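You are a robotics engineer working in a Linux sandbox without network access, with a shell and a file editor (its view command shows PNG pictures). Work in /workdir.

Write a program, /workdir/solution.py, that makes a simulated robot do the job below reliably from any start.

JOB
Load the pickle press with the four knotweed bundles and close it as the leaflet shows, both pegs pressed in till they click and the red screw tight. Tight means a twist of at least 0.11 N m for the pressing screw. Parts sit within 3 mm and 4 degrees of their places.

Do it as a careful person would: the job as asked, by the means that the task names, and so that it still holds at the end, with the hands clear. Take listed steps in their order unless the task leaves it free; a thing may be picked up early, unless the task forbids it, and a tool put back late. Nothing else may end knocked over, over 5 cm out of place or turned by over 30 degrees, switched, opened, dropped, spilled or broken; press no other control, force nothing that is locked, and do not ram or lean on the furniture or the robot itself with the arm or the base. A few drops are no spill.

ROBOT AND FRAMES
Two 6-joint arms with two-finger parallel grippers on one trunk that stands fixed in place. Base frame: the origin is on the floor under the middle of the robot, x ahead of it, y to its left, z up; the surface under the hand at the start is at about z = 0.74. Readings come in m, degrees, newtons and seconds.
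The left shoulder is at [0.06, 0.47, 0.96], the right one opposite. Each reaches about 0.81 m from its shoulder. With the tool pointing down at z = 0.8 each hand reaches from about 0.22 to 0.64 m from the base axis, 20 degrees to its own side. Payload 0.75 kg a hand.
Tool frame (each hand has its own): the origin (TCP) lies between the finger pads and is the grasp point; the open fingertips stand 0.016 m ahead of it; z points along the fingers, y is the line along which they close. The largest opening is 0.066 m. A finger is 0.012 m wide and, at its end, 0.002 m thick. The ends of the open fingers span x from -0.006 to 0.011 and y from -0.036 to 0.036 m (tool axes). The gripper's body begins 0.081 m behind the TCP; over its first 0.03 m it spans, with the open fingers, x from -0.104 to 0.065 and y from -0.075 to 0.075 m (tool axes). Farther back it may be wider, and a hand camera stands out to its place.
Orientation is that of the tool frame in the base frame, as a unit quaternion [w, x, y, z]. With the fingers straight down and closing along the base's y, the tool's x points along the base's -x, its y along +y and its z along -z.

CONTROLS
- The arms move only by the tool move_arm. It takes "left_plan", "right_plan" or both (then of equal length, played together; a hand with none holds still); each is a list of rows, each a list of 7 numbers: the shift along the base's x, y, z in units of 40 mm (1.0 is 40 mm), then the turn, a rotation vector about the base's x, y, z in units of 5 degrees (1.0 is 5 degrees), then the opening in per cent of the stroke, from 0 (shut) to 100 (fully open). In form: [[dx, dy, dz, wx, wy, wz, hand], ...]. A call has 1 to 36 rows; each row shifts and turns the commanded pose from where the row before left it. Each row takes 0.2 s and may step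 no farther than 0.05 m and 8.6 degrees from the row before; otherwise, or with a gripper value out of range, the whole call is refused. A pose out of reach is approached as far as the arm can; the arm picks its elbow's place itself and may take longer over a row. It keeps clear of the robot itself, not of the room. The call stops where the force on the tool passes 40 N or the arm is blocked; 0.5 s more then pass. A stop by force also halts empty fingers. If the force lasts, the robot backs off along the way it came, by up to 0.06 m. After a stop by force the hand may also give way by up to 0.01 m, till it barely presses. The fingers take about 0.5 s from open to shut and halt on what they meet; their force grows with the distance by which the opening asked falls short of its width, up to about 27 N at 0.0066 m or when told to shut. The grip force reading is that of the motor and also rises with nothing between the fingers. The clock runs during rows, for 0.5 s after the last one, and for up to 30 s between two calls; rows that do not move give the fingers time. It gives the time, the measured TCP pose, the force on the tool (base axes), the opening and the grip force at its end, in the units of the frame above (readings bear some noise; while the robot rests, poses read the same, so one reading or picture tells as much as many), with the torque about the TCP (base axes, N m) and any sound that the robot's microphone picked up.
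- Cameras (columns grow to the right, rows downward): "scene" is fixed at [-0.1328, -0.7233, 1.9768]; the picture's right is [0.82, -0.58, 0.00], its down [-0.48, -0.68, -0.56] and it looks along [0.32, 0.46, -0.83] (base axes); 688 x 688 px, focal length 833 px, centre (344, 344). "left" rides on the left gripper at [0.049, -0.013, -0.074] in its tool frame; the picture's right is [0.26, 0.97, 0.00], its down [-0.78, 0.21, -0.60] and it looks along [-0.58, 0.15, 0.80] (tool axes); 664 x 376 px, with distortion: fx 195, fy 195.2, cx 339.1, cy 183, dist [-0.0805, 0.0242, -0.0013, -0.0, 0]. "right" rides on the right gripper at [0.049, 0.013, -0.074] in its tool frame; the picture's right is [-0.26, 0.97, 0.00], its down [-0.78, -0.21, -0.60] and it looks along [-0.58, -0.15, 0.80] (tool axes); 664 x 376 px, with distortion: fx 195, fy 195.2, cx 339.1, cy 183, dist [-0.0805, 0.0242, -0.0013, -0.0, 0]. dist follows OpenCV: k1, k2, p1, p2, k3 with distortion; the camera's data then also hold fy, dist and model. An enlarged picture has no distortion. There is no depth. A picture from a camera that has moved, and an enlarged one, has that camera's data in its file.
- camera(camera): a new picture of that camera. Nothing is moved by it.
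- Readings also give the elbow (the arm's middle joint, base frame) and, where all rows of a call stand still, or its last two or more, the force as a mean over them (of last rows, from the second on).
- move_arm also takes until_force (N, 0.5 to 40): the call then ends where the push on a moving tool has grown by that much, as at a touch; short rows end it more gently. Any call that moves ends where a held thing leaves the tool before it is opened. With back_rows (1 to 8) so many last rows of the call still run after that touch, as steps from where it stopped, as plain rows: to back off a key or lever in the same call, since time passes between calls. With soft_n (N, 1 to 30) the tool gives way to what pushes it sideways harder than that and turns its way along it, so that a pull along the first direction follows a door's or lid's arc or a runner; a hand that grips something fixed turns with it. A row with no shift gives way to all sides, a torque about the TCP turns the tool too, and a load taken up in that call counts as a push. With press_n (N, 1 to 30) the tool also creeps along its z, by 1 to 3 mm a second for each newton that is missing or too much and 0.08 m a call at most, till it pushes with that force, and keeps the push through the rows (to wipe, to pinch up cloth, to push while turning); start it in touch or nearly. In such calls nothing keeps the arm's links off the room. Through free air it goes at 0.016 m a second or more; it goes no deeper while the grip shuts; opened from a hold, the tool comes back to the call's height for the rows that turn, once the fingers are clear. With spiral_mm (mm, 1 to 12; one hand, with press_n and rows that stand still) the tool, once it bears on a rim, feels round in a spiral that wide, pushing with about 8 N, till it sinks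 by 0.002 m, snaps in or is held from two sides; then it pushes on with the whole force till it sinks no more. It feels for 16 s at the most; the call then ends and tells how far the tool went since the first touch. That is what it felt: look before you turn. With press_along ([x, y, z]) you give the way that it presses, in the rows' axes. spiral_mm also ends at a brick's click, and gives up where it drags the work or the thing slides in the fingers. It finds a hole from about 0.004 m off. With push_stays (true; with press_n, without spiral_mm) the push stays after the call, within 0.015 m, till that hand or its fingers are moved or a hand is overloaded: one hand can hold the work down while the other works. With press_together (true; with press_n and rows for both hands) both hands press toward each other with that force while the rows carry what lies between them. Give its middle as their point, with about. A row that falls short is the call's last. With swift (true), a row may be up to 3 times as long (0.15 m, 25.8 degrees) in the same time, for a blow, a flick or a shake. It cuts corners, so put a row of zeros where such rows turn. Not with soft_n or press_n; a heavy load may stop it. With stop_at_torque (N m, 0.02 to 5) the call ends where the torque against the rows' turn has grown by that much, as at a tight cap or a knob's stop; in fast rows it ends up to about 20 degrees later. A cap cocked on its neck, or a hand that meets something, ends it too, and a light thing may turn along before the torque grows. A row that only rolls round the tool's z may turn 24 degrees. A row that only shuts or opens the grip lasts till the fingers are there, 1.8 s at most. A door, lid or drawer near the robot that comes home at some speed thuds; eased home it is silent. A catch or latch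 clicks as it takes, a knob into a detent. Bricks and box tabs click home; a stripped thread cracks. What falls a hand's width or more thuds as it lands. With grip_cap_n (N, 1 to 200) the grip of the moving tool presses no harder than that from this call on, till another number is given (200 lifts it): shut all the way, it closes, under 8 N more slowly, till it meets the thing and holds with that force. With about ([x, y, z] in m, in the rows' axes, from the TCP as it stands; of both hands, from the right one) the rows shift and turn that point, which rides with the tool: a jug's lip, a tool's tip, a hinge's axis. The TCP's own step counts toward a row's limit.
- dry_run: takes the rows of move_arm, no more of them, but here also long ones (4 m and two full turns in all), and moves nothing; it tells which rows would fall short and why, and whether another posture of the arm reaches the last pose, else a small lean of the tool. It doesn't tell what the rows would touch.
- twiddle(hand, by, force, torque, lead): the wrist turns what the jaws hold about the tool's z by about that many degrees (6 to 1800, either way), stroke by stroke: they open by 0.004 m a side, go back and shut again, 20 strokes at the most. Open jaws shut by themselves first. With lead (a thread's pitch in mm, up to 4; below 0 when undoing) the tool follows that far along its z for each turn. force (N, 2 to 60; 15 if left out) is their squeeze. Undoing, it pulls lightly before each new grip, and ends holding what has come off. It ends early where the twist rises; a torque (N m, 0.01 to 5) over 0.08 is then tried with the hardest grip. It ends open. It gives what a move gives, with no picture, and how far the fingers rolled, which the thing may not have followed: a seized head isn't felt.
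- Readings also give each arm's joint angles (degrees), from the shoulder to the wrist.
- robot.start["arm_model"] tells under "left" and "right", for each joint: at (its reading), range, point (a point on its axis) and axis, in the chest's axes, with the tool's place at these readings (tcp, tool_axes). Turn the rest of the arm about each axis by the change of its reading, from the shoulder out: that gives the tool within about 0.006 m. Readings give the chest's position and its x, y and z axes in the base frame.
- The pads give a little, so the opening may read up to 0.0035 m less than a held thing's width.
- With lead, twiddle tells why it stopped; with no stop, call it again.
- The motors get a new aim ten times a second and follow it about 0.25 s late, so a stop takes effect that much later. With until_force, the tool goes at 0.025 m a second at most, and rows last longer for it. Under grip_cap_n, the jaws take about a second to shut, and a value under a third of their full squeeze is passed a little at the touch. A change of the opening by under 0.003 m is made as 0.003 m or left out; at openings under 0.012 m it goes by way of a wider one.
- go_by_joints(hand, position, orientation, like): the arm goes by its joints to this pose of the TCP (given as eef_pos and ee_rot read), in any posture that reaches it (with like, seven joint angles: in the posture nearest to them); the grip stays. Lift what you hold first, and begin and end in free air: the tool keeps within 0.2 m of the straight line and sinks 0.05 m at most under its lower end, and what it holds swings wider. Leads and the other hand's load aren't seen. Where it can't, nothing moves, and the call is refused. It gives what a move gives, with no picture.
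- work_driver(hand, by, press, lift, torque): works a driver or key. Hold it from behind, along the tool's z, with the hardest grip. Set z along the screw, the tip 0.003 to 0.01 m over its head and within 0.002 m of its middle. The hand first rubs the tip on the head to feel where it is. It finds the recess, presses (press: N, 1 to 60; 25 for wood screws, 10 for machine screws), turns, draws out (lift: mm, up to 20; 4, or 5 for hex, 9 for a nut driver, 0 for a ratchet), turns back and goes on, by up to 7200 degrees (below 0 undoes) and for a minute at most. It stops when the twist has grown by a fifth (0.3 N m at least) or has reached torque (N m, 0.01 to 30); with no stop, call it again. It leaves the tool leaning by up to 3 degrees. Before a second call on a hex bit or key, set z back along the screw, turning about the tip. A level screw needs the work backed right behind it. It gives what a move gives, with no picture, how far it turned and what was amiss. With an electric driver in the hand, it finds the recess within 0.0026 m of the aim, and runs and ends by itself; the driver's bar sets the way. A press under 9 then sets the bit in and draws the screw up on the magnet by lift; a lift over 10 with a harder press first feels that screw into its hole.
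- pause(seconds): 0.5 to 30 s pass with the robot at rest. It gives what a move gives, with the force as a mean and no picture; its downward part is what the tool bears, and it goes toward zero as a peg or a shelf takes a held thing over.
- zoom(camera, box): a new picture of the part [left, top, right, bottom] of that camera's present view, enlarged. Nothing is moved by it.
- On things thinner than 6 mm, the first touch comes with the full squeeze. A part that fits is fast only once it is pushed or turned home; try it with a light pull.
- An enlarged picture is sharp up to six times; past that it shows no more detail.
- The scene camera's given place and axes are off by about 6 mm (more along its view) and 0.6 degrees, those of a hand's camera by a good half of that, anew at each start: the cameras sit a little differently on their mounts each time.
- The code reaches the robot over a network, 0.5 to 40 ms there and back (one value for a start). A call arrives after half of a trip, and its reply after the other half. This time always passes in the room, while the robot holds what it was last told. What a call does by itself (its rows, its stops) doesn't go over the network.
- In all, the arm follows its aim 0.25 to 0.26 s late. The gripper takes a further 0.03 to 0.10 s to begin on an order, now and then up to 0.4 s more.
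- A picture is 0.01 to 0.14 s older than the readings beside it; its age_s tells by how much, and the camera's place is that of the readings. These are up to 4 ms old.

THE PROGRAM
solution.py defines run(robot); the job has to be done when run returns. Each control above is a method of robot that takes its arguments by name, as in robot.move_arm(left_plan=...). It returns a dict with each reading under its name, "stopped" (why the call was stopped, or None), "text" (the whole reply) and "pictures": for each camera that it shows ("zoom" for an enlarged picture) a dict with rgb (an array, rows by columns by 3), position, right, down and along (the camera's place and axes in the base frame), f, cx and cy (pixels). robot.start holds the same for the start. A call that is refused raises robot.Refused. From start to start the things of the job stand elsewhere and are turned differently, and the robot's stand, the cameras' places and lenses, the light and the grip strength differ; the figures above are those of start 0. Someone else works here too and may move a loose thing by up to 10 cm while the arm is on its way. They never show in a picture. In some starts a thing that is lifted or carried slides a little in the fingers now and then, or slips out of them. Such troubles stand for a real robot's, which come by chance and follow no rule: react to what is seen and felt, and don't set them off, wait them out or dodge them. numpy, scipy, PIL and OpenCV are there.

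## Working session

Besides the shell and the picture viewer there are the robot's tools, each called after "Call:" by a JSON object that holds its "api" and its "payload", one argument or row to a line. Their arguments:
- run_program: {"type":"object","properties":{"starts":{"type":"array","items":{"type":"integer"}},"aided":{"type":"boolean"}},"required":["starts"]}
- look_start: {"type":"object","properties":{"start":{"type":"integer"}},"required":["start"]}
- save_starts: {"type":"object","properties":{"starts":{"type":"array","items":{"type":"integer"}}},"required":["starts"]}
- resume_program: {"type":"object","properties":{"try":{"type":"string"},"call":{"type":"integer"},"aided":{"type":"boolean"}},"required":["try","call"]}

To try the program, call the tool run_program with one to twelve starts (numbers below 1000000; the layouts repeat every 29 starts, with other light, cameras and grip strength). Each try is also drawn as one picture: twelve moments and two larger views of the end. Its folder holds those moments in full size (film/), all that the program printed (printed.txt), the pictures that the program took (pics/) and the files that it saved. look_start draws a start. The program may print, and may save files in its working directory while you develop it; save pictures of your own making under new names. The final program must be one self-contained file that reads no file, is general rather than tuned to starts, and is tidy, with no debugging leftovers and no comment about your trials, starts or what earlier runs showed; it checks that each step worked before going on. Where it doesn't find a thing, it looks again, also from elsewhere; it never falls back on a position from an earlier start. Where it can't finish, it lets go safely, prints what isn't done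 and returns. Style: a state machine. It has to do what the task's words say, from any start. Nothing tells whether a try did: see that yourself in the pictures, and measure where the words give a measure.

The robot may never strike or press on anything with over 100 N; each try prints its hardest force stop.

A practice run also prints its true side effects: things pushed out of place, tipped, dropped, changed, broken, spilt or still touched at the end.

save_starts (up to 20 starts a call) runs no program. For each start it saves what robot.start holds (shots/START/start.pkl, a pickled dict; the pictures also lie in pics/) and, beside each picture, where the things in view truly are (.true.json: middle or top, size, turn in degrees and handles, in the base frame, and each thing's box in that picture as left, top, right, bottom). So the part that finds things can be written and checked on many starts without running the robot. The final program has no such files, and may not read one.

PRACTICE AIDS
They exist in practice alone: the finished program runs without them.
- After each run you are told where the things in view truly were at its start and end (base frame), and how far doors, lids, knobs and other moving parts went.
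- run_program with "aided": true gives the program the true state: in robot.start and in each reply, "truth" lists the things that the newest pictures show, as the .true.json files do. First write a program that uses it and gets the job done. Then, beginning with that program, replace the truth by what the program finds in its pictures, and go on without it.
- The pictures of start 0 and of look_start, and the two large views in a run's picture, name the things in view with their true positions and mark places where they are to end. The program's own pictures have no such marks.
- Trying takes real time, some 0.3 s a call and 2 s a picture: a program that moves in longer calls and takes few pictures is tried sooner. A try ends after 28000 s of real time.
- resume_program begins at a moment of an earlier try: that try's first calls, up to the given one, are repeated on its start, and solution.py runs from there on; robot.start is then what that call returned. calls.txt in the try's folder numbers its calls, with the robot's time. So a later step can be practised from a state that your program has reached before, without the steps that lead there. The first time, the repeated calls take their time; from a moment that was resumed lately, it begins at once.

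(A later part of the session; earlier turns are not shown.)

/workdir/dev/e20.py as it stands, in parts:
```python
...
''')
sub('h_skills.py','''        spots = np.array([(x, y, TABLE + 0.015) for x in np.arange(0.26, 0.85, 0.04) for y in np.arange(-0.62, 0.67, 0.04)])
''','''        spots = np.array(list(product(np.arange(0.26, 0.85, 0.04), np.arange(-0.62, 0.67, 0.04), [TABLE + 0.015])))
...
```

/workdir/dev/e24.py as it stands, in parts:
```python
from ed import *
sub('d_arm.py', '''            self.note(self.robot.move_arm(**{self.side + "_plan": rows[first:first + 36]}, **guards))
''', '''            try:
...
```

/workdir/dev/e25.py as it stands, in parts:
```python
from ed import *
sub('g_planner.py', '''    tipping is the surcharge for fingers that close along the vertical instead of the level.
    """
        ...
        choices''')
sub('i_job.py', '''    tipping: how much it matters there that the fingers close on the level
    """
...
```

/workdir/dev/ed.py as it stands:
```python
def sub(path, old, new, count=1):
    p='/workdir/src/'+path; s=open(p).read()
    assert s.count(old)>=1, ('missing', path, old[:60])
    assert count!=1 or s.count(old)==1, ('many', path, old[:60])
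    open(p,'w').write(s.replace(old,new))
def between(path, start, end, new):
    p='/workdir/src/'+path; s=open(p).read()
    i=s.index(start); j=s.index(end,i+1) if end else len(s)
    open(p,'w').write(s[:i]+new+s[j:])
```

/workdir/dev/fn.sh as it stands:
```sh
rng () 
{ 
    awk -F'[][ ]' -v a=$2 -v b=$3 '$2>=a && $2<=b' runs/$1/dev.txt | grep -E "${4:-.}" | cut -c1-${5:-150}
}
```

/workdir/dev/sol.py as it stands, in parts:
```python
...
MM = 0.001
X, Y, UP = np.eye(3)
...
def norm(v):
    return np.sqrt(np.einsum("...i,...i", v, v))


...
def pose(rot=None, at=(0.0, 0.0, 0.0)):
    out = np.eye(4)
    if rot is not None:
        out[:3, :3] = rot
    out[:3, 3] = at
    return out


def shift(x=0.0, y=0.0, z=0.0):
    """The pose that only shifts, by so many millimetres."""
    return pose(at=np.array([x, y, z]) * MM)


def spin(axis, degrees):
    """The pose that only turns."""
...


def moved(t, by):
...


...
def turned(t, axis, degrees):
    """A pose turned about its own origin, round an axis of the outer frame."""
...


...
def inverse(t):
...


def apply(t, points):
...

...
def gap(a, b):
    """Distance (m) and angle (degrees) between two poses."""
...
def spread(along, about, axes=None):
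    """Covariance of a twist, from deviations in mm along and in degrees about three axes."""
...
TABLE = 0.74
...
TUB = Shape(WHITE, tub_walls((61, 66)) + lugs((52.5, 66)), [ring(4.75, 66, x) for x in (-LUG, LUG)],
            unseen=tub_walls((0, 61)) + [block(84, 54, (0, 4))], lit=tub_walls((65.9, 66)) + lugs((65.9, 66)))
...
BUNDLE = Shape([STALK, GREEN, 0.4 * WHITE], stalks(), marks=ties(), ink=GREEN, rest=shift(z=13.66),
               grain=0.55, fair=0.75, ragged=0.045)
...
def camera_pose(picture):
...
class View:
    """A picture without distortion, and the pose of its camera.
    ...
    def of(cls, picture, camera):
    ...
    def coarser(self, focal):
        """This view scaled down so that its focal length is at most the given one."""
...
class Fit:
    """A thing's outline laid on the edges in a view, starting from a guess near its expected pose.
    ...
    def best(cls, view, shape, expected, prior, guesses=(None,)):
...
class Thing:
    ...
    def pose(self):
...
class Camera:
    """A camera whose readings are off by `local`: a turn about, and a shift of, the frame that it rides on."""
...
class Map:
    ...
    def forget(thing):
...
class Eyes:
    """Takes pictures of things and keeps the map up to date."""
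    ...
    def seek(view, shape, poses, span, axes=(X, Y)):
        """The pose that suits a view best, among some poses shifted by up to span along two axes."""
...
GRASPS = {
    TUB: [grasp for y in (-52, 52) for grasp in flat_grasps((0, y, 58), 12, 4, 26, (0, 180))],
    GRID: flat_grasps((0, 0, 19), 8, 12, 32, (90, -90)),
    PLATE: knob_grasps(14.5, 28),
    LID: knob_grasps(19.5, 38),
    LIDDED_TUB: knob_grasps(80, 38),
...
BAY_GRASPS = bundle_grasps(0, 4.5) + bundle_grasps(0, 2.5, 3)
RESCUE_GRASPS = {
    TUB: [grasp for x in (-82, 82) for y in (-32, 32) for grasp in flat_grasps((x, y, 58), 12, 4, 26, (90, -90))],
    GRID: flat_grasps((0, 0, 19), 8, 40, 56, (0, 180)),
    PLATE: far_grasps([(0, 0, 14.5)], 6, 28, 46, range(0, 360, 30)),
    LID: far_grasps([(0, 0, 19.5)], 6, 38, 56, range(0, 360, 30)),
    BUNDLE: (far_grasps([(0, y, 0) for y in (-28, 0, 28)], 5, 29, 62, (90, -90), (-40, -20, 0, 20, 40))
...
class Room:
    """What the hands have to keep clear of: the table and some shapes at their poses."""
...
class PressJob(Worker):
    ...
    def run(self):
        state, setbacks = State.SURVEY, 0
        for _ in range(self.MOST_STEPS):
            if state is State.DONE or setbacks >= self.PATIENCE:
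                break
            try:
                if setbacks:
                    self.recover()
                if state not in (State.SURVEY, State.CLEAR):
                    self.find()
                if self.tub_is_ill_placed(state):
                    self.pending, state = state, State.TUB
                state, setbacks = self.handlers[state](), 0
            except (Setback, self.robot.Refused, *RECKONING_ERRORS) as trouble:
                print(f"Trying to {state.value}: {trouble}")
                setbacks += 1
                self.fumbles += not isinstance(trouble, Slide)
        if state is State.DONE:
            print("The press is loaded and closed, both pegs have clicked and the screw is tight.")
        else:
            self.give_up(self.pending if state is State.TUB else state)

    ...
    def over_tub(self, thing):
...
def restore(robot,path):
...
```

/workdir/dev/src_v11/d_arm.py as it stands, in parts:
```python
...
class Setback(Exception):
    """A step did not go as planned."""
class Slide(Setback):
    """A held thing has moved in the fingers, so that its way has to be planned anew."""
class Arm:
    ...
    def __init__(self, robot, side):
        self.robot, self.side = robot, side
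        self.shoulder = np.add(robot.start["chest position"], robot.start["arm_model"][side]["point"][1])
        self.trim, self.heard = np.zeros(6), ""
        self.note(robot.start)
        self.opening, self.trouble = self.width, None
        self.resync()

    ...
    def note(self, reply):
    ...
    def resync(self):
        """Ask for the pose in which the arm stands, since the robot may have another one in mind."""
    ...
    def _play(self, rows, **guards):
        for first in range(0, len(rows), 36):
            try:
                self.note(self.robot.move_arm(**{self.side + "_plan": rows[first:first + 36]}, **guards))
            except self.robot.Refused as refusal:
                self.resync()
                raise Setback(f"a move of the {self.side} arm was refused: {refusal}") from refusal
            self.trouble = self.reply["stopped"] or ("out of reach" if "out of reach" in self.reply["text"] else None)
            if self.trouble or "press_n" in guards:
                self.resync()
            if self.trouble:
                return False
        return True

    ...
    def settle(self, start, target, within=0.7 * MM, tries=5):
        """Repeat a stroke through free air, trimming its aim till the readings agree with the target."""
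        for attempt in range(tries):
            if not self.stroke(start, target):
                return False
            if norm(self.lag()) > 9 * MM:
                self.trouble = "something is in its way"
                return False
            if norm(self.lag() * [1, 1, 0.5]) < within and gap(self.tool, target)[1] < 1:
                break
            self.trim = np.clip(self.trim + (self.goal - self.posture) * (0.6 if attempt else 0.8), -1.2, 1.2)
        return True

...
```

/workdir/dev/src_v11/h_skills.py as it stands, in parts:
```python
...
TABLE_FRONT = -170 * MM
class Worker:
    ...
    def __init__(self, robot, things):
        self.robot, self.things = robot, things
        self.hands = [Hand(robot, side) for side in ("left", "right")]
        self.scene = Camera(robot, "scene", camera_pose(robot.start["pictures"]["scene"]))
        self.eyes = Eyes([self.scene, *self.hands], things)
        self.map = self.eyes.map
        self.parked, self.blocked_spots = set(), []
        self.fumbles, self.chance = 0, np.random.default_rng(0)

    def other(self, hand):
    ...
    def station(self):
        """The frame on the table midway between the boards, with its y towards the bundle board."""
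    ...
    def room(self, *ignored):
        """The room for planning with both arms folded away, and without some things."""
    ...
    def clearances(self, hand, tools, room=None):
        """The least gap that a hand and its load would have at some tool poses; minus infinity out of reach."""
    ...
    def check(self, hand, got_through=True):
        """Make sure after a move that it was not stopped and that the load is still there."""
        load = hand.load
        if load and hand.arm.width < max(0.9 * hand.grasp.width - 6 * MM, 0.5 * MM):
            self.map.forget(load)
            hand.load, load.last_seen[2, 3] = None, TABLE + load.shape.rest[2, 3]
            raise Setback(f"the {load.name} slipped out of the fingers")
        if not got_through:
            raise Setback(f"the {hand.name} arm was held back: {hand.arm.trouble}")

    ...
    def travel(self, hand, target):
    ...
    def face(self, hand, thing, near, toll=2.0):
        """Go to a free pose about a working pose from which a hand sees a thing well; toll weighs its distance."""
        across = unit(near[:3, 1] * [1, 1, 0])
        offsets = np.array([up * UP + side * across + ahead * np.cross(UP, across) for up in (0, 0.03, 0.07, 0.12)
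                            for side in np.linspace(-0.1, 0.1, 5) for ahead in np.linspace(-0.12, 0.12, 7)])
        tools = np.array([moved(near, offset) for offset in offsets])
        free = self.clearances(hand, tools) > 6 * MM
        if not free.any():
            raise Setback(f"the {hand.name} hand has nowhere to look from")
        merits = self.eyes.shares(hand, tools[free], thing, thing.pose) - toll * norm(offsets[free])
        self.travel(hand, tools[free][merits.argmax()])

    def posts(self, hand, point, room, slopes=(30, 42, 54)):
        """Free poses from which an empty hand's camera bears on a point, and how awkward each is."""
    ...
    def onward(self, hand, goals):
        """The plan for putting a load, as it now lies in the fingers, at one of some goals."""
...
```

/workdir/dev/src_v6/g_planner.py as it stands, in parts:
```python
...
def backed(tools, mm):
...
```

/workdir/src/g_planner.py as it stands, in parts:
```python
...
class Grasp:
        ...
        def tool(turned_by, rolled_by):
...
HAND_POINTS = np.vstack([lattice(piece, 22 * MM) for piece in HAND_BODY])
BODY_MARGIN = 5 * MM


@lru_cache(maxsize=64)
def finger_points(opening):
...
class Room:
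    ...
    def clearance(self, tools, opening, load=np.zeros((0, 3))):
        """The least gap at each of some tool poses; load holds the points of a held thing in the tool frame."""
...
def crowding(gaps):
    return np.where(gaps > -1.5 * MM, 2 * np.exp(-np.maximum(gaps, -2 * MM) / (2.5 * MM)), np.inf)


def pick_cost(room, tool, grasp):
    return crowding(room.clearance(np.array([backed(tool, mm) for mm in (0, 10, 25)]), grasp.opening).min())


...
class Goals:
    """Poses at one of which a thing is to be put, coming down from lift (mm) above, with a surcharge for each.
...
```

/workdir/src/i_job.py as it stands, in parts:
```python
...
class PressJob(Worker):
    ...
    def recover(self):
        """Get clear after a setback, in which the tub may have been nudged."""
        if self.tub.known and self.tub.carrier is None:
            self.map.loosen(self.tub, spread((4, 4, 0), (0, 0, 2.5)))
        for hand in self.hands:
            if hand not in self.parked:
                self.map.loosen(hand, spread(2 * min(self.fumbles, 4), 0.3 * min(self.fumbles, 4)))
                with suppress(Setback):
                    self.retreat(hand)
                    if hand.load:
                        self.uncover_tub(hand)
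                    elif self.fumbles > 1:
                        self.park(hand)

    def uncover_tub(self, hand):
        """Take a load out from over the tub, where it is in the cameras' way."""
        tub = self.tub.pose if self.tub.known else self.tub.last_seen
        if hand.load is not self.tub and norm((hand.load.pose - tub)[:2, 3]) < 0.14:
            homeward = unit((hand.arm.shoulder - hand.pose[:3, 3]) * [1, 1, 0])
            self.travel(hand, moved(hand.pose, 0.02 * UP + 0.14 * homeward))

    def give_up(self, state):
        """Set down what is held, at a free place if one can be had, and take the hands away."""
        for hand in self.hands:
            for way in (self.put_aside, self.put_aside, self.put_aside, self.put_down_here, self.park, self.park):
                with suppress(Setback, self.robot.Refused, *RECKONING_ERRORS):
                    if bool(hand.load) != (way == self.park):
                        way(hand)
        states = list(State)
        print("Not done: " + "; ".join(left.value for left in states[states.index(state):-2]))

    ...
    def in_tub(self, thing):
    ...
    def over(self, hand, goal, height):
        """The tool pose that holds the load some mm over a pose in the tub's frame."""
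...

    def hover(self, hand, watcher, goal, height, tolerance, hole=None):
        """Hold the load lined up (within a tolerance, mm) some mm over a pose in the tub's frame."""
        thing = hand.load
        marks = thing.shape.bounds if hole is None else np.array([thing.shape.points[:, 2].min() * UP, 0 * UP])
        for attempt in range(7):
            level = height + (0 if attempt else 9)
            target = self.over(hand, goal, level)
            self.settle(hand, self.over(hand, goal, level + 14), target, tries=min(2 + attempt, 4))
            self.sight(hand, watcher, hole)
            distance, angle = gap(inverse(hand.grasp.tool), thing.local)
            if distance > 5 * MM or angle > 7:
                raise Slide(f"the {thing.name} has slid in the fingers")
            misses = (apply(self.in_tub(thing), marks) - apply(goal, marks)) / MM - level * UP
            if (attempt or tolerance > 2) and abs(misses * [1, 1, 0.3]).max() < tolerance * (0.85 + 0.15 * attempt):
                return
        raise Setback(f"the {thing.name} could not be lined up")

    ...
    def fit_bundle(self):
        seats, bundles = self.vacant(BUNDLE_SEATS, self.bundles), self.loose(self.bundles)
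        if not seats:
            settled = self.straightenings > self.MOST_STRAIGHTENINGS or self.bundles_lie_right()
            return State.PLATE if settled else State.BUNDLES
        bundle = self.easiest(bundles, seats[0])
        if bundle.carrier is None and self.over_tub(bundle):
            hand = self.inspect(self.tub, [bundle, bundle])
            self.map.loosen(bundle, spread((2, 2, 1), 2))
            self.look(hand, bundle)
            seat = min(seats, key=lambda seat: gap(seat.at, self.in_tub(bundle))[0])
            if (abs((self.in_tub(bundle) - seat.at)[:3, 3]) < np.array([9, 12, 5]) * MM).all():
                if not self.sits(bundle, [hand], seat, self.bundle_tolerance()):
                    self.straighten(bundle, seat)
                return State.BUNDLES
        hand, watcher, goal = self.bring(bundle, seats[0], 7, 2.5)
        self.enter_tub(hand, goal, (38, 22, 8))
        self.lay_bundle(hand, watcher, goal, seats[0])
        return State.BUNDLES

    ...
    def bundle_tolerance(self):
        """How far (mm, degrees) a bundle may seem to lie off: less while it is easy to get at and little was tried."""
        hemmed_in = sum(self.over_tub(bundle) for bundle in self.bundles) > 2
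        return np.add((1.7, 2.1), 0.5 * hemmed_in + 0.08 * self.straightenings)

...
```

```bash
cd /workdir; cat src/c_vision.py; cat dev/sol.py | head -30; grep -n "BUNDLE" src/b_shapes.py
```

```text
# ---------------------------------------------------------------- pictures

def camera_pose(picture):
    axes = np.column_stack([picture["right"], picture["down"], picture["along"]])
    left, _, right = np.linalg.svd(axes)
    return pose(left @ right, picture["position"])


def cross2(a, b):
    return a[..., 0] * b[..., 1] - a[..., 1] * b[..., 0]


class View:
    """A picture without distortion, and the pose of its camera.

    hidden: the mask of pixels not to be heeded; blockers: the (pose, boxes) that may stand in front of what is sought
    twins: the places of other things that look like it
    """

    NEAR = 0.008

    def __init__(self, rgb, focal, centre, camera):
        self.rgb, self.focal, self.centre, self.camera = rgb, focal, np.asarray(centre, float), camera
        self.size = np.array(rgb.shape[1::-1])
        self.log = np.log(cv2.GaussianBlur(rgb.astype(np.float32), (0, 0), 0.8) + 12)
        self.hidden = np.zeros(rgb.shape[:2], np.uint8)
        self.blockers, self.twins = [], []

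    @classmethod
    def of(cls, picture, camera):
        return cls(picture["rgb"], picture["f"], (picture["cx"] - 0.5, picture["cy"] - 0.5), camera)

    def coarser(self, focal):
        """This view scaled down so that its focal length is at most the given one."""
        if focal >= self.focal:
            return self
        scale = focal / self.focal
        rgb = cv2.resize(self.rgb, None, fx=scale, fy=scale, interpolation=cv2.INTER_AREA)
        return View(rgb, focal, (self.centre + 0.5) * scale - 0.5, self.camera)

    def pixels(self, seen):
        """Pixels of points given in the camera's frame."""
        return seen[..., :2] / np.maximum(seen[..., 2:], 1e-4) * self.focal + self.centre

    def project(self, points):
        return self.pixels(apply(inverse(self.camera), points))

    def inside(self, pixels, border=0):
        return ((pixels >= border) & (pixels <= self.size - 1 - border)).all(-1)

    def hull(self, seen):
        """Corners of the outline of a convex piece, in the camera's frame."""
        front, behind = seen[seen[:, 2] >= self.NEAR], seen[seen[:, 2] < self.NEAR]
        if len(front) == 0:
            return None
        if len(behind):
            share = (front[:, None, 2:] - self.NEAR) / (front[:, None, 2:] - behind[None, :, 2:])
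            seen = np.vstack([front, (front[:, None] + share * (behind[None] - front[:, None])).reshape(-1, 3)])
        return seen[cv2.convexHull(self.pixels(seen).astype(np.float32), returnPoints=False)[:, 0]]

    def cover(self, solids, at):
        """The mask of what these pieces cover."""
        mask = np.zeros_like(self.hidden)
        for piece in solids:
            corners = self.hull(apply(inverse(self.camera) @ at, piece))
            if corners is not None:
                fixed = np.round(np.clip(self.pixels(corners), -1e5, 1e5) * 8).astype(np.int32)
                cv2.fillConvexPoly(mask, fixed, 1, shift=3)
        return mask

    def hide(self, solids, at):
        self.hidden |= cv2.dilate(self.cover(solids, at), np.ones((5, 5), np.uint8))

    def blocked(self, points):
        """Which points lie behind one of the blockers."""
        hit = np.zeros(len(points), bool)
        for at, boxes in self.blockers:
            eye = apply(inverse(at), self.camera[:3, 3])
            rays = (apply(inverse(at), points) - eye)[:, None, None] + 1e-9
            shares = (boxes - eye) / rays
            enter, leave = shares.min(2).max(2), shares.max(2).min(2)
            hit |= ((enter < leave) & (leave > 0) & (enter < 1 - 2 * MM / norm(rays[:, 0]))).any(1)
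        return hit

    def _walk(self, corners, spacing, stride):
        """Points along a hull, no closer than spacing (pixels) and stride (m), with their outward normals."""
        ends = np.roll(corners, -1, 0)
        steps = self.pixels(ends) - self.pixels(corners)
        counts = np.minimum(norm(steps) / spacing, norm(ends - corners) / stride) + 1e-9
        starts = np.r_[0, np.cumsum(counts)]
        at = np.arange(0.5, starts[-1])
        i = np.searchsorted(starts, at, "right") - 1
        share = (at - starts[i]) / counts[i]
        return corners[i] + share[:, None] * (ends[i] - corners[i]), unit(steps[i, ::-1] * [1, -1])

    def outline(self, shape, at, spacing=4.0, whole=False):
        """Visible points of a thing's outline (camera frame), their normals, and which are on holes or marks."""
        relative = inverse(self.camera) @ at
        hulls = [h for h in (self.hull(apply(relative, piece)) for piece in shape.solids) if h is not None]
        stride = 0.7 * spacing * norm(relative[:3, 3]) / self.focal
        parts = [np.zeros((0, 6))]
        for corners in hulls:
            seen, normals = self._walk(corners, spacing, stride)
            outside = self.pixels(seen) + 1.5 * normals
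            keep = np.ones(len(seen), bool)
            for other in hulls:
                if other is not corners:
                    polygon = self.pixels(other)
                    keep &= (cross2(np.roll(polygon, -1, 0) - polygon, outside[:, None] - polygon) < 0).any(1)
            parts.append(np.column_stack([seen, normals, np.zeros(len(seen))])[keep])
        for hole in shape.holes:
            seen = apply(relative, hole)
            if relative[:3, 2] @ unit(seen.mean(0)) < -0.3 and seen[:, 2].min() > self.NEAR:
                seen, normals = self._walk(self.hull(seen), spacing / 2, stride / 2)
                parts.append(np.column_stack([seen, -normals, np.ones(len(seen))]))
        seen, ways, facing = np.moveaxis(shape.marks @ relative[:3, :3].T, 1, 0)
        seen = seen + relative[:3, 3]
        normals = unit(self.pixels(seen + MM * ways) - self.pixels(seen))[:, ::-1] * [-1, 1]
        turned_to = ((facing * unit(seen)).sum(1) < -0.3) & (seen[:, 2] > self.NEAR)
        rows = np.vstack(parts + [np.column_stack([seen, normals, np.ones(len(seen))])[turned_to]])
        if not whole and len(rows):
            rows = rows[self.inside(self.pixels(rows[:, :3]), 4)]
            x, y = np.round(self.pixels(rows[:, :3])).astype(int).T
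            rows = rows[self.hidden[y, x] == 0]
            rows = rows[~self.blocked(apply(self.camera, rows[:, :3]))]
        return rows[:, :3], rows[:, 3:5], rows[:, 5] > 0

    def edges(self, shape, seen, normals, inner, reach):
        """Offset along each normal of the likeliest step down in a shape's tones, and that step's strength."""
        steps = np.arange(-int(reach) - 3, int(reach) + 4, dtype=np.float32)
        line = self.pixels(seen)[:, None] + steps[None, :, None] * normals[:, None]
        sideways = np.column_stack([-normals[:, 1], normals[:, 0]])[:, None]
        profile = 0
        for side in (-1, 1, 0):
            grid = (line + side * sideways).astype(np.float32)
            profile = profile + cv2.remap(self.log, grid, None, cv2.INTER_LINEAR, borderMode=cv2.BORDER_REPLICATE) / 3
        change = profile[:, :-2] - profile[:, 2:]
        fall = np.where(inner[:, None], change @ shape.ink, (change @ shape.tones.T).max(-1))
        before, here, after, steps = fall[:, :-2], fall[:, 1:-1], fall[:, 2:], steps[2:-2]
        peak = (here >= before) & (here > after)
        peak &= cv2.remap(self.hidden, grid, None, cv2.INTER_NEAREST)[:, 2:-2] == 0
        merit = peak * np.sqrt(np.clip(here, 0, 0.3)) * np.exp(-0.5 * (steps / (0.8 * reach + 1)) ** 2)
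        best = (np.arange(len(seen)), merit.argmax(1))
        bend = np.minimum(before - 2 * here + after, -1e-9)[best]
        offsets = steps[best[1]] + np.clip(0.5 * (before - after)[best] / bend, -0.5, 0.5)
        return offsets, np.where(merit[best] > 0, here[best], 0)

    def gradients(self, seen, normals, pivot):
        """How far each outline point moves along its normal for a twist of the thing about pivot."""
        depth = seen[:, 2:]
        push = self.focal / depth * np.column_stack([normals, -(normals * seen[:, :2]).sum(1) / depth[:, 0]])
        push = push @ self.camera[:3, :3].T
        return np.column_stack([push, np.cross(apply(self.camera, seen) - pivot, push)])


class Fit:
    """A thing's outline laid on the edges in a view, starting from a guess near its expected pose.

    twist: from the expected pose to the one found; covariance: of that twist
    match: share of the visible outline that lies on edges; shown: share of the outline that is visible
    marked: the match of its holes and marks alone
    """

    REACHES = (12, 8, 5, 3, 2, 2)
    FAINT = 0.03
    INDEPENDENT_POINTS = 40

    def __init__(self, view, shape, expected, prior, guess=None):
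        self.view, self.twist = view, np.zeros(6) if guess is None else twist_to(expected, guess)
        self.covariance, self.surprise = prior, 0.0
        self.match = self.marked = self.shown = 0.0
        self.pose = nudged(expected, self.twist)
        stiffness = np.linalg.inv(prior)
        for reach in self.REACHES:
            seen, normals, inner = view.outline(shape, self.pose)
            if len(seen) < 8:
                return
            slopes = view.gradients(seen, normals, self.pose[:3, 3])
            offsets, strengths = view.edges(shape, seen, normals, inner, reach)
            trust = np.clip(strengths / 0.12, 0, 1) * (strengths > self.FAINT)
            trust *= min(0.5, self.INDEPENDENT_POINTS / len(offsets))
            step = np.zeros(6)
            for scale in reach / np.array([1, 2, 3, 4, 4]):
                weights = trust / (1 + ((offsets - slopes @ step) / max(scale, 1.0)) ** 2) ** 2
                information = slopes.T @ (slopes * weights[:, None]) + stiffness
                step = np.linalg.solve(information, slopes.T @ (weights * offsets) - stiffness @ self.twist)
            self.pose = nudged(self.pose, step)
            self.twist = twist_to(expected, self.pose)
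        self.covariance = np.linalg.inv(information)
        hits = (strengths > self.FAINT) & (abs(offsets - slopes @ step) < 1.5)
        self.match, self.marked = hits.mean(), hits[inner].sum() / max(inner.sum(), 8)
        self.shown = len(offsets) / max(len(view.outline(shape, self.pose, whole=True)[0]), 1)
        self.surprise = np.sqrt(self.twist @ stiffness @ self.twist)

    def merit(self):
        mistaken = any(norm(self.pose[:3, 3] - twin) < 16 * MM for twin in self.view.twins)
        return self.match - 0.01 * self.surprise - 0.8 * max(0.25 - self.shown, 0) - mistaken

    @classmethod
    def best(cls, view, shape, expected, prior, guesses=(None,)):
        return max((cls(view, guise, expected, prior, guess) for guise in shape.guises for guess in guesses),
                   key=cls.merit)


class Sweep:
    """Scores a shape's outline against a view's edges at every place of a lattice on a plane."""

    DIRECTIONS = 24
    UNSEEN = 0.2

    def __init__(self, view, shape, step, distance):
        self.view, self.shape, self.step = view, shape, step
        self.scale = min(1.0, 1.5 * distance / (step * view.focal))
        size = np.maximum(np.round(view.size * self.scale).astype(int), 8)
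        self.scale = size / view.size
        colours = cv2.GaussianBlur(cv2.resize(view.log, size, interpolation=cv2.INTER_AREA), (0, 0), 0.8)
        slopes = []
        for tone in np.float32(shape.glance):
            dx, dy = cv2.Sobel(colours @ tone, -1, 1, 0) / 4, cv2.Sobel(colours @ tone, -1, 0, 1) / 4
            slopes.append((dx, dy) / (np.hypot(dx, dy) + 0.04))
        hidden = cv2.resize(view.hidden * 255, size, interpolation=cv2.INTER_AREA) > 0
        self.answers = []
        for angle in np.arange(self.DIRECTIONS) * 2 * np.pi / self.DIRECTIONS:
            cos, sin = np.float32([np.cos(angle), np.sin(angle)])
            answer = np.max([np.maximum(-cos * dx - sin * dy, 0) for dx, dy in slopes], axis=0) ** 3
            answer[hidden] = self.UNSEEN
            self.answers.append(answer)

    def scores(self, at, axes, cells, points):
        """Mean answer for the pose shifted by -cells..cells steps along each of two axes."""
        view, size = self.view, 2 * cells + 1
        extent = np.ptp(view.project(apply(at, self.shape.points)), axis=0).sum()
        seen, normals, inner = view.outline(self.shape, at, np.clip(extent / points, 1, 50), whole=True)
        seen, normals = seen[~inner], normals[~inner]
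        total = np.zeros((size, size), np.float32)
        if len(seen) == 0:
            return total
        pick = np.linspace(0, len(seen) - 1, min(points, len(seen))).astype(int)
        centre = (view.centre + 0.5) * self.scale - 0.5
        lens = np.array([[view.focal * self.scale[0], 0, centre[0]],
                         [0, view.focal * self.scale[1], centre[1]], [0, 0, 1]])
        strides = lens @ view.camera[:3, :3].T @ np.transpose(axes) * self.step
        corners = seen[pick] @ lens.T - cells * strides.sum(1)
        kinds = np.round(np.arctan2(normals[pick, 1], normals[pick, 0]) / (2 * np.pi) * self.DIRECTIONS).astype(int)
        for corner, kind in zip(corners, kinds % self.DIRECTIONS):
            total += cv2.warpPerspective(self.answers[kind], np.column_stack([strides, corner]), (size, size),
                                         flags=cv2.INTER_LINEAR | cv2.WARP_INVERSE_MAP, borderValue=self.UNSEEN)
        return total / len(pick)

    def peaks(self, poses, axes, span, count=1, points=48, clutter=0.0):
        """The best (score, pose) at separate places within span of any of the poses.

        So much of the mean score round about as clutter tells is taken off.
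        """
        cells = int(np.ceil(span / self.step))
        scores = np.array([self.scores(at, axes, cells, points) for at in poses])
        best, found = scores.max(0), []
        if clutter:
            best -= clutter * cv2.GaussianBlur(best, (0, 0), 0.7 * self.shape.radius / self.step)
        for _ in range(count):
            row, column = np.unravel_index(best.argmax(), best.shape)
            offset = (np.array([column, row]) - cells) * self.step @ np.array(axes)
            found.append((best[row, column], moved(poses[scores[:, row, column].argmax()], offset)))
            cv2.circle(best, (int(column), int(row)), int(np.ceil(0.015 / self.step)), 0, -1)
        return found
"""Loads the pickle press with the four knotweed bundles and closes it.

The order is that of the leaflet: grid, bundles, plate, lid, both pegs, screw. PressJob, at the end, is the state
machine. It rests on a few layers:

  Shape, View, Fit, Sweep   outlines of the things, laid on the edges in a picture
  Arm                       moves for soft, sticky joints
  Hand, Map, Eyes           the things' poses and the cameras' errors, kept in step with one another
  Grasp, Room, Planner      which hand takes a thing how, and whether by way of the table
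  Worker                    finding, taking, carrying and setting down

One hand carries a part while the other watches, so that the part is steered by what both cameras see of it and the tub.
"""

from contextlib import suppress
from copy import copy
from enum import Enum
from functools import cached_property, lru_cache
from itertools import product

import cv2
import numpy as np
from scipy.spatial.transform import Rotation

MM = 0.001
X, Y, UP = np.eye(3)


# ---------------------------------------------------------------- poses

143:BUNDLE = Shape([STALK, GREEN, 0.4 * WHITE], stalks(), marks=ties(), ink=GREEN, rest=shift(z=13.66),
151:BUNDLE_BOARD = Shape(WOOD, [block(125, 110, (0, 8))], grain=0.8, fair=0.8)
156:BOARDS = (BUNDLE_BOARD, PRESS_BOARD)
```

```bash
cd /workdir; sed -n 60,160p src/b_shapes.py; cat > dev/u10.py <<'E'
import builtins,json,cv2,sys
from sol import *
P=builtins.print
def load(run,n):
    j=json.load(open(f'/workdir/runs/{run}/pics/{n}_zoom.json')); j['rgb']=cv2.imread(f'/workdir/runs/{run}/pics/{n}_zoom.png')[...,::-1].copy()
    return View.of(j,camera_pose(j))
run='075_start128'
v=load(run,536)
T=moved(spin(UP,-179),np.array([.354,.066,TABLE]))@TUB.rest
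g=Eyes.seek(v,TUB,[turned(T,UP,a) for a in range(-6,7,2)],0.04)
f=Fit.best(v,TUB,g,spread(20,6)); f=Fit.best(v,TUB,f.pose,spread(10,3)); T=f.pose
P('tub',f.match,T[:3,3], np.sqrt(np.diag(f.covariance)))
for n,xs in ((538,(23,-23)),(540,(23,-23)),(542,(60,-60)),(544,(60,-60))):
    w=load(run,n); w.blockers=[(T,TUB.opaque)]
    w=w.coarser(0.27/BUNDLE.grain); w.blockers=[(T,TUB.opaque)]
    for x in xs:
        w.blockers=[(T,TUB.opaque)]+[(T@shift(o,0,21.7),BUNDLE.opaque) for o in (60,-60,23,-23) if o!=x]
        fb=Fit.best(w,BUNDLE,T@shift(x,0,21.7),spread((2.5,2.5,0.5),(0.7,0.7,1.5)))
        if fb.shown>0.15: P(n,x,round(fb.match,2),round(fb.shown,2),((inverse(T)@fb.pose)[:3,3]/MM).round(1),(np.sqrt(np.diag(fb.covariance))[:2]/MM).round(2))
E
cd dev; python3 u10.py
```

```text
    """

    def __init__(self, tones, solids, holes=(), marks=np.zeros((0, 3, 3)), ink=WHITE, rest=np.eye(4), period=180,
                 unseen=(), grain=0.2, lit=None, fair=0.88, glance=None, ragged=0.0):
        self.tones, self.solids, self.holes, self.marks, self.ink = np.atleast_2d(tones), solids, holes, marks, ink
        self.glance = self.tones[:1] if glance is None else glance
        self.guises = [self] if lit is None else [Shape(tones, lit, holes, marks), self]
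        self.rest, self.period, self.grain, self.fair, self.ragged = rest, period, grain * MM, fair, ragged
        self.boxes = np.array([[piece.min(0), piece.max(0)] for piece in [*solids, *unseen]])
        self.opaque = self.boxes[:len(solids)]
        self.points = np.vstack(solids)
        self.radius = norm(self.points).max()
        self.bounds = block(*np.array([self.points.min(0), self.points.max(0)]).T / MM)

    @cached_property
    def blocks(self):
        return [block(*box.T / MM) for box in self.boxes]

    @cached_property
    def skin(self):
        """Points all over the room that it takes."""
        return np.vstack([lattice(piece, 15 * MM) for piece in self.blocks])

    @cached_property
    def brims(self):
        """Close-set points along the upper edges of its pieces."""
        return np.vstack([np.linspace(piece[a], piece[b], int(norm(piece[a] - piece[b]) / (3 * MM)) + 2)
                          for piece in self.blocks for a, b in ((1, 3), (3, 7), (7, 5), (5, 1))])


LUG = 96


def tub_walls(z):
    return [block(84, (50, 54), z), block(84, (-54, -50), z),
            block((80, 84), 54, z), block((-84, -80), 54, z)]


def lugs(z):
    return [block((84, 108), 16, z), block((-108, -84), 16, z)]


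def stalks():
    """Six stalks in a hexagon round a core, lying along y."""
    outer = [rod(4.93, (-43, 43), 10 * np.cos(a), 10 * np.sin(a), 12) for a in np.radians(range(0, 360, 60))]
    return [apply(spin(X, 90), piece) for piece in outer + [rod(9, (-41, 41), corners=6)]]


def ties():
    """Both edges of the two strings round a bundle."""
    faces = [turn(np.radians(degrees) * Y) for degrees in range(0, 360, 60)]
    return np.array([np.array([np.array([x, y + 1.5 * side, 14.2]) * MM, side * X, UP]) @ face
                     for face in faces for y in (-24, 24) for side in (-1, 1) for x in (-5.4, -1.8, 1.8, 5.4)])


def slots():
    """The edges of the grid's slots. Each counts only from the side from which it hides the wall under it."""
    marks = []
    for x in (np.arange(-9, 9) + 0.5) * 8.39:
        for y, half in [(-30.5, 11.5), (30.5, 11.5)] + [(0, 13)] * int(abs(x) > 15):
            spots = [(side * X, (1.7 * side, along)) for side in (-1, 1) for along in (-5, 5)]
            spots += [(side * Y, (0, half * side)) for side in (-1, 1)]
            marks += [(np.r_[x + dx, y + dy, 4] * MM, np.cross(out, UP), unit(out + 0.45 * UP))
                      for out, (dx, dy) in spots if abs(abs(x) - 41.5) > 6]
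    return np.array(marks)


def knob_top():
    return np.array([(point, unit(np.cross(UP, point)), UP) for point in ring(14, 21, corners=20)])


TUB = Shape(WHITE, tub_walls((61, 66)) + lugs((52.5, 66)), [ring(4.75, 66, x) for x in (-LUG, LUG)],
            unseen=tub_walls((0, 61)) + [block(84, 54, (0, 4))], lit=tub_walls((65.9, 66)) + lugs((65.9, 66)))
GRID = Shape(WHITE, [block(78, 48, (0, 4)), block(6, 20, (4, 26))], marks=slots(),
             unseen=[block((40, 43), 45, (4, 12)), block((-43, -40), 45, (4, 12))],
             lit=[block(78, 48, (3.9, 4)), block(6, 20, (4, 26))])
PLATE = Shape(WHITE, [block(78, 48, (0, 4.5)), rod(14, (4.5, 21))], marks=knob_top(),
              lit=[block(78, 48, (4.4, 4.5)), rod(14, (4.5, 21))])
LID = Shape(GREEN, [block(84, 54, (5.5, 10)), block(108, 16, (5.5, 10)), rod(19, (10, 26))],
            [ring(5.1, 10, x) for x in (-LUG, LUG)] + [ring(8.2, 26)])
LID_SEAT = shift(z=60.5)
LIDDED_TUB = Shape(GREEN, [apply(LID_SEAT, piece) for piece in LID.solids],
                   [apply(LID_SEAT, hole) for hole in LID.holes], unseen=[block(84, 54, (0, 66))] + lugs((52.5, 66)))
BUNDLE = Shape([STALK, GREEN, 0.4 * WHITE], stalks(), marks=ties(), ink=GREEN, rest=shift(z=13.66),
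               grain=0.55, fair=0.75, ragged=0.045)
PEG = Shape([WHITE, GREEN, -0.4 * WHITE],
            [bevelled_rod(10.05, (-7.5, 7.5), 0.6), bevelled_rod(4.45, (-23.3, -6), 1.1)],
            rest=shift(z=10) @ spin(X, 90), period=360, grain=0.25, fair=0.75, glance=[3 * WHITE, -1.5 * WHITE])
SCREW = Shape(RED, [bevelled_rod(12.8, (-9, 9), 0.6), rounded((28, 7, 7.9), 3.8) + 0.6 * MM * UP,
                    bevelled_rod(7.2, (-39.6, -7), 1.3)],
              rest=shift(z=13) @ spin(X, 90), period=360, grain=0.4, fair=0.8)
BUNDLE_BOARD = Shape(WOOD, [block(125, 110, (0, 8))], grain=0.8, fair=0.8)
SOCKETS = ((-82, 9.5, 4.8, 23), (-26, 9.5, 4.8, 23), (57, 14, 8.3, 28))
PRESS_BOARD = Shape(WOOD, [block(160, 115, (0, 8))], [ring(bore, top, 123, y) for y, _, bore, top in SOCKETS],
                    period=360, unseen=[rod(radius, (8, top), 123, y) for y, radius, _, top in SOCKETS],
                    grain=0.8, fair=0.8)
BOARDS = (BUNDLE_BOARD, PRESS_BOARD)
LEAFLET = Shape(WHITE, [block(210, (0, 303), (-2, 0))], rest=spin(X, 61), period=360,
                unseen=[block(200, (0, 290), (-170, 0))], grain=1.5, fair=0.8)
ROBOT_BODY = Shape(WHITE, [block((-400, 178), 650, (700, 820))]
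                   + [block((-40, 160), (y - 100, y + 100), (820, 1030)) for y in (-470, 470)])
tub 0.9596774193548387 [0.35 0.06 0.74] [0.   0.   0.   0.01 0.01 0.  ]
538 23 0.86 0.83 [22.8 -2.  21.6] [0.14 0.31]
538 -23 0.81 0.89 [-22.2   0.7  21.6] [0.22 0.3 ]
540 23 0.92 0.92 [22.7 -2.2 21.5] [0.13 0.3 ]
540 -23 0.78 0.77 [-22.4   0.6  21.6] [0.21 0.32]
542 60 0.81 0.92 [59.6 -2.4 21.6] [0.1  0.28]
544 -60 0.92 0.94 [-61.   -1.7  21.7] [0.29 0.3 ]
```

```bash
cd /workdir; sed 's/Trying to //' runs/075_start126/printed.txt | cut -c1-120; for s in 123 124 125 129 130 131 132; do echo "== $s: $(wc -l < runs/075_start$s/calls.txt)"; sed 's/Trying to //' runs/075_start$s/printed.txt | grep -v "^The press" | cut -c1-120; done; . dev/fn.sh; rng 076_start128 96 125 . 200
```

```text
find the parts: not found: screw
stand the tub within easy reach: the tub is not where it was
stand the tub within easy reach: the tub is not where it was
put the grid into the tub: the grid caught on the tub
lay the four bundles on the grid: no hand could bring the bundle to its place
lay the four bundles on the grid: the bundle does not sit in its place
lay the four bundles on the grid: the bundle does not sit in its place
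lay the four bundles on the grid: the fingers met something on the way to the bundle
lay the four bundles on the grid: the bundle does not sit in its place
lay the four bundles on the grid: the bundle does not sit in its place
lay the four bundles on the grid: the bundle does not sit in its place
lay the four bundles on the grid: the bundle does not come to its place
lay the four bundles on the grid: the bundle does not sit in its place
lay the four bundles on the grid: the bundle does not sit in its place
lay the four bundles on the grid: the bundle does not come to its place
lay the four bundles on the grid: the bundle does not sit in its place
lay the four bundles on the grid: the bundle is not where it was
lay the four bundles on the grid: the bundle is not where it was
The press is loaded and closed, both pegs have clicked and the screw is tight.
== 123: 760
== 124: 918
lay the four bundles on the grid: the bundle is not where it was
lay the four bundles on the grid: the bundle slipped out of the fingers
lay the four bundles on the grid: no hand could bring the bundle to its place
put the lid on: the lid has slid in the fingers
== 125: 845
put the grid into the tub: the grid has slid in the fingers
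lay the four bundles on the grid: the bundle does not sit in its place
press both pegs in till they click: no hand could bring the peg to its place
press both pegs in till they click: no hand could bring the peg to its place
== 129: 812
== 130: 896
== 131: 924
press both pegs in till they click: the fingers met something on the way to the peg
press both pegs in till they click: the peg did not find its hole
== 132: 870
put the screw into the lid: the fingers met something on the way to the screw
[96 151]  measure left grid span 4/1 match 0.97 mk 0.96 shown 0.77 surp 0.6 [-0.3 -0.3 -0.1 -0.  -0.  -0.2] err [ 2.9 -3.  -1.4] yaw 0.0
[100 159] settle left lag [0.3 0.5 0.1] trim [ 0.1  0.2 -0.1 -0.   0.2  0.1]
[101 161] line left [468.3 292.1 782.8] lag [ 0.1  0.7 -1.1] F [0.8, -1.1, 2.2] w 31.9
[102 162] line left [468.3 292.1 773.8] lag [ 0.1  0.7 -0.1] F [2.1, -0.6, 2.1] w 31.9
[103 162]  measure left grid span 4/1 match 0.97 mk 0.94 shown 0.71 surp 0.6 [-0.1  0.1 -0.  -0.   0.2 -0.1] err [ 3.  -2.7 -1.3] yaw 0.1
[104 164] grip left 0.0 -> 11.0 26.3
[105 165] line left [466.1 292.4 796. ] lag [ 2.1 -0.3  2.5] F [0.1, -0.4, -4.2] w 11.0
[106 165]  measure left grid span 4/5 match 0.98 mk 0.99 shown 0.65 surp 0.4 [-0.2  0.   0.2 -0.   0.1 -0.2] err [ 3.4 -2.4 -0.9] yaw -0.1
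[106 165] inhand left True [-0.8  0.1 -0.1 -0.1 -0.   0.2]
[106 165] TOOK grid left yaw lean roll -90 0 0 cost 0.5
[106 165] direct 0.3
[107 170] STOP stopped in row 14 (left hand): the held thing left the tool; the commanded pose is now the measured one
[108 170] PRINT Trying to put the grid into the tub: the right arm was held back: stopped in row 14 (left hand): the held thing left the tool; the commanded pose is now the measured one
[108 170] STATE GRID t 123 cpu 46
[109 170]  measure left grid span 4/1 match 0.43 mk 0.23 shown 0.66 surp 0.6 [ 0.  -0.3  0.2  0.  -0.   0.2] err [ 1.5 -1.7 21.3] yaw 0.2
[109 170]   refit grid match 0.96 surp 3.6 [  0.5  -0.8 -23.3  -0.   -0.6   0.3] err [ 3.1 -2.4 -0.5] yaw 0.2
[109 170] inhand left True [ 0.7 -0.7 23.   0.6 -0.1 -0.3]
[109 170] direct 0.3
[110 172] travel right [ 0.25 -0.01  0.93] q [ 76.  64.  99. -58.  28.  83.] bias [-0.5 -0.4  3.2 -1.2 -0.8  1.7]
[111 172]  measure right tub span 23/11 match 1.00 mk 1.00 shown 1.00 surp 0.1 [-0.1  0.  -0.4  0.   0.  -0.1] err [ 1.9 -6.9 -0.6] yaw 0.0
[111 172] WATCHER right
[112 181] PRINT Trying to put the grid into the tub: the grid slipped out of the fingers
[113 187] travel left [0.09 0.24 1.  ] q [-85. 102. 116.   1.  76.  -5.] bias [ 3.7 -0.8 -1.1 -0.8  1.5 -0.9]
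[114 191] travel right [ 0.09 -0.24  1.  ] q [ 82. 102. 114.  -0.  78.   2.] bias [-0.6 -0.5  3.5 -1.2 -0.9  1.7]
[119 191] cands [0.69 0.51 0.48 0.45 0.45 0.44 0.41 0.41] t 134
[120 191]  measure scene grid span 20/4 match 0.95 mk 0.95 shown 1.00 surp 0.4 [-1.5 -3.6  2.8 -0.1 -0.1  0.3] err [ 2.  -4.   0.8] yaw 0.2
[120 191] examine grid 0.07 [0.47 0.29 0.74]
[120 191] FOUND scene grid [0.47 0.29 0.75] err [ 3.1 -2.2 -1.8] yaw 0.2
[120 191] STATE GRID t 135 cpu 49
[120 191] direct 0.5
[121 194] grip left 32.0 -> 31.9 0.2
[122 201] travel left [0.47 0.29 0.87] q [ -24.   55.   85.    2.   61. -108.] bias [ 3.6 -0.9 -1.1 -0.8  1.5 -0.9]
[123 201]  measure left grid span 19/3 match 0.96 mk 0.96 shown 0.93 surp 0.3 [0.4 0.  0.9 0.  0.1 0.2] err [ 3.5 -2.1 -1. ] yaw 0.4
[124 203] travel left [0.47 0.29 0.82] q [ -24.   50.   87.    2.   53. -109.] bias [ 3.1 -1.  -1.8 -0.8  1.4 -1.1]
[125 205] PRINT Trying to put the grid into the tub: the left arm was held back: something is in its way
```

```bash
cd /workdir/dev; rm -rf src_v12; cp -r ../src src_v12; cat ed.py; cat > e26.py <<'E'
from ed import *
# closing sweep
sub('g_planner.py', '''    return crowding(room.clearance(np.array([backed(tool, mm) for mm in (0, 10, 25)]), grasp.opening).min())
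''', '''    """How crowded the open fingers would be; infinite if they would close on something else too."""
    gaps = room.clearance(np.array([backed(tool, mm) for mm in (0, 10, 25)]), grasp.opening)
    closing = range(int(grasp.width / MM) + 3, int((grasp.opening - 2 * max(gaps[0], 0)) / MM) - 1, 3)
    if gaps.min() > -OVERLAP and any(room.clearance(tool[None], mm * MM)[0] < -OVERLAP for mm in closing):
        return np.inf
    return crowding(gaps.min())
''')
sub('g_planner.py', '''BODY_MARGIN = 5 * MM
''', '''BODY_MARGIN = 5 * MM
OVERLAP = 1.5 * MM  # by how much the fingers may seem to cut into a thing, since its boxes are a little too big
''')
sub('g_planner.py', 'np.where(gaps > -1.5 * MM, 2', 'np.where(gaps > -OVERLAP, 2')
sub('g_planner.py', '@lru_cache(maxsize=64)', '@lru_cache(maxsize=256)')
# a stop that names the other hand
sub('d_arm.py', '''        self.trim, self.heard = np.zeros(6), ""
''', '''        self.trim, self.heard, self.partner = np.zeros(6), "", None
''')
sub('d_arm.py', '''            if self.trouble or "press_n" in guards:
''', '''            if self.trouble and f"{self.partner.side} hand" in self.trouble:
                self.partner.note(self.reply)
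                self.partner.resync()
            if self.trouble or "press_n" in guards:
''')
sub('d_arm.py', '''                self.trouble = "something is in its way"
''', '''                self.trouble = "something is in its way"
                self.resync()
''')
sub('h_skills.py', '''        self.scene = Camera(''', '''        for hand in self.hands:
            hand.arm.partner = self.other(hand).arm
        self.scene = Camera(''')
between('h_skills.py', '''        """Make sure after a move that it was not stopped and that the load is still there."""''', '''        if not got_through:''',
'''        """Make sure after a move that it was not stopped and that no hand has lost its load."""
        for holder in self.hands:
            load = holder.load
            if load and holder.arm.width < max(0.9 * holder.grasp.width - 6 * MM, 0.5 * MM):
                self.map.forget(load)
                holder.load, load.last_seen[2, 3] = None, TABLE + load.shape.rest[2, 3]
                raise Setback(f"the {load.name} slipped out of the fingers")
''')
# loads stay over the table
sub('h_skills.py', '''        self.travel(hand, tools[free][merits.argmax()])

    def posts''', '''        if hand.load:
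            inland = apply(inverse(self.station()), tools[free, :3, 3])[:, 0] - TABLE_FRONT
            merits -= 4 * np.maximum(0.07 - inland, 0)
        self.travel(hand, tools[free][merits.argmax()])

    def posts''')
between('i_job.py', '''        """Take a load out from over the tub, where it is in the cameras' way."""''', '''    def give_up''',
'''        """Take a load out from over the tub, where it is in the cameras' way, along the table to its hand's side."""
        offset = (hand.load.pose - (self.tub.pose if self.tub.known else self.tub.last_seen))[:3, 3]
        if hand.load is not self.tub and norm(offset[:2]) < 0.14:
            aside = np.sign(hand.arm.shoulder[1]) * self.station()[:3, 1]
            self.travel(hand, moved(hand.pose, 0.02 * UP + (0.16 - offset @ aside) * aside))

''')
# go on after a slide that still lets the part be fitted
sub('i_job.py', '''            if distance > 5 * MM or angle > 7:
                raise Slide(f"the {thing.name} has slid in the fingers")
''', '''            if (distance > 5 * MM or angle > 7) and not self.can_go_on(hand, goal, level):
                raise Slide(f"the {thing.name} has slid in the fingers")
''')
sub('i_job.py', '''    def hover(self, hand''', '''    def can_go_on(self, hand, goal, height):
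        """Whether a load, as it now lies in the fingers, can still be put at a pose in the tub's frame from here."""
        tools = np.array([self.over(hand, goal, height + mm) for mm in (0, 14)])
        return (gap(tools[0], hand.pose)[1] < 15 and self.clearances(hand, tools).min() > 0
                and self.onward(hand, Goals(self.tub.pose @ goal[None], height + 14)).cost < 8)

    def hover(self, hand''')
# bundles
sub('i_job.py', '''            if (abs((self.in_tub(bundle) - seat.at)[:3, 3]) < np.array([9, 12, 5]) * MM).all():
''', '''            local = self.in_tub(bundle)
            if abs((local - seat.at)[:3, 3]).max() < 12 * MM and abs(local[1, 1]) > np.cos(np.radians(15)):
''')
sub('i_job.py', '0.5 * hemmed_in + 0.08 * self.straightenings', '0.35 * hemmed_in + 0.07 * self.straightenings')
E
python3 e26.py; cd ..; python3 dev/build.py; diff -r dev/src_v12 src | grep -c '^[<>]'; cat dev/build.py
```

```text
def sub(path, old, new, count=1):
    p='/workdir/src/'+path; s=open(p).read()
    assert s.count(old)>=1, ('missing', path, old[:60])
    assert count!=1 or s.count(old)==1, ('many', path, old[:60])
    open(p,'w').write(s.replace(old,new))
def between(path, start, end, new):
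    p='/workdir/src/'+path; s=open(p).read()
    i=s.index(start); j=s.index(end,i+1) if end else len(s)
    open(p,'w').write(s[:i]+new+s[j:])
59
import glob,sys
src=''.join(open(f).read() for f in sorted(glob.glob('/workdir/src/?_*.py')))
if 'final' in sys.argv: open('/workdir/solution.py','w').write(src)
else:
    open('/workdir/dev/sol.py','w').write(src+'\n\n'+open('/workdir/dev/hook.py').read())
    exp=[a for a in sys.argv[1:] if a.endswith('.py')]
    open('/workdir/solution.py','w').write("import sys; sys.path.insert(0,'/workdir/dev')\nfrom sol import *\n"+(open(exp[0]).read() if exp else 'run=dev_run\n'))
```

```bash
cd /workdir/dev; ls ../runs/076_start127/*.pkl | tr '\n' ' '; cat > u11.py <<'E'
import builtins,glob,time,sys
from sol import *
import sol
P=builtins.print
def old(room,tool,grasp): return crowding(room.clearance(np.array([backed(tool, mm) for mm in (0, 10, 25)]), grasp.opening).min())
new=sol.pick_cost
for ck in sorted(glob.glob('../runs/076_start127/ck_BUNDLES_*.pkl'))[1:]+glob.glob('../runs/076_start127/ck_PEGS*.pkl')[:1]+glob.glob('../runs/06[35]*/ck_TUB*.pkl')[:24:2]:
    try: job=restore(None,ck)
    except Exception as e: P(ck,'fail',e); continue
    out=[]
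    for thing in job.things:
        if thing.shape not in GRASPS or not thing.known: continue
        for nm,gr in (('G',GRASPS.get(thing.shape)),('R',RESCUE_GRASPS.get(thing.shape)),('B',BAY_GRASPS if thing.shape is BUNDLE and job.over_tub(thing) else None)):
            if not gr: continue
            room=job.room(thing)
            if thing.carrier is job.tub: room=Room([(s,a) for s,a in room.obstacles])
            t=time.time(); a=np.array([old(room,thing.pose@g.tool,g) for g in gr]); t1=time.time(); b=np.array([new(room,thing.pose@g.tool,g) for g in gr]); t2=time.time()
            if np.isfinite(a).sum()!=np.isfinite(b).sum(): out.append(f"{thing.name}{'*' if thing.carrier else ''}:{nm} {np.isfinite(a).sum()}->{np.isfinite(b).sum()} ({(t2-t1)/(t1-t):.1f}x)")
    P(ck[8:],out)
E
python3 u11.py
```

```text
../runs/076_start127/ck_BUNDLES_129.pkl ../runs/076_start127/ck_BUNDLES_183.pkl ../runs/076_start127/ck_BUNDLES_253.pkl ../runs/076_start127/ck_BUNDLES_300.pkl ../runs/076_start127/ck_BUNDLES_352.pkl ../runs/076_start127/ck_BUNDLES_398.pkl ../runs/076_start127/ck_CLEAR_793.pkl ../runs/076_start127/ck_GRID_66.pkl ../runs/076_start127/ck_LID_464.pkl ../runs/076_start127/ck_PEGS_500.pkl ../runs/076_start127/ck_PEGS_578.pkl ../runs/076_start127/ck_PEGS_653.pkl ../runs/076_start127/ck_PLATE_409.pkl ../runs/076_start127/ck_SCREW_653.pkl ../runs/076_start127/ck_SURVEY_2.pkl ../runs/076_start127/ck_TIGHTEN_727.pkl ../runs/076_start127/ck_TUB_38.pkl Traceback (most recent call last):
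  File "/workdir/dev/u11.py", line 11, in <module>
    for thing in job.things:
                 ^^^^^^^^^^
AttributeError: 'tuple' object has no attribute 'things'
```

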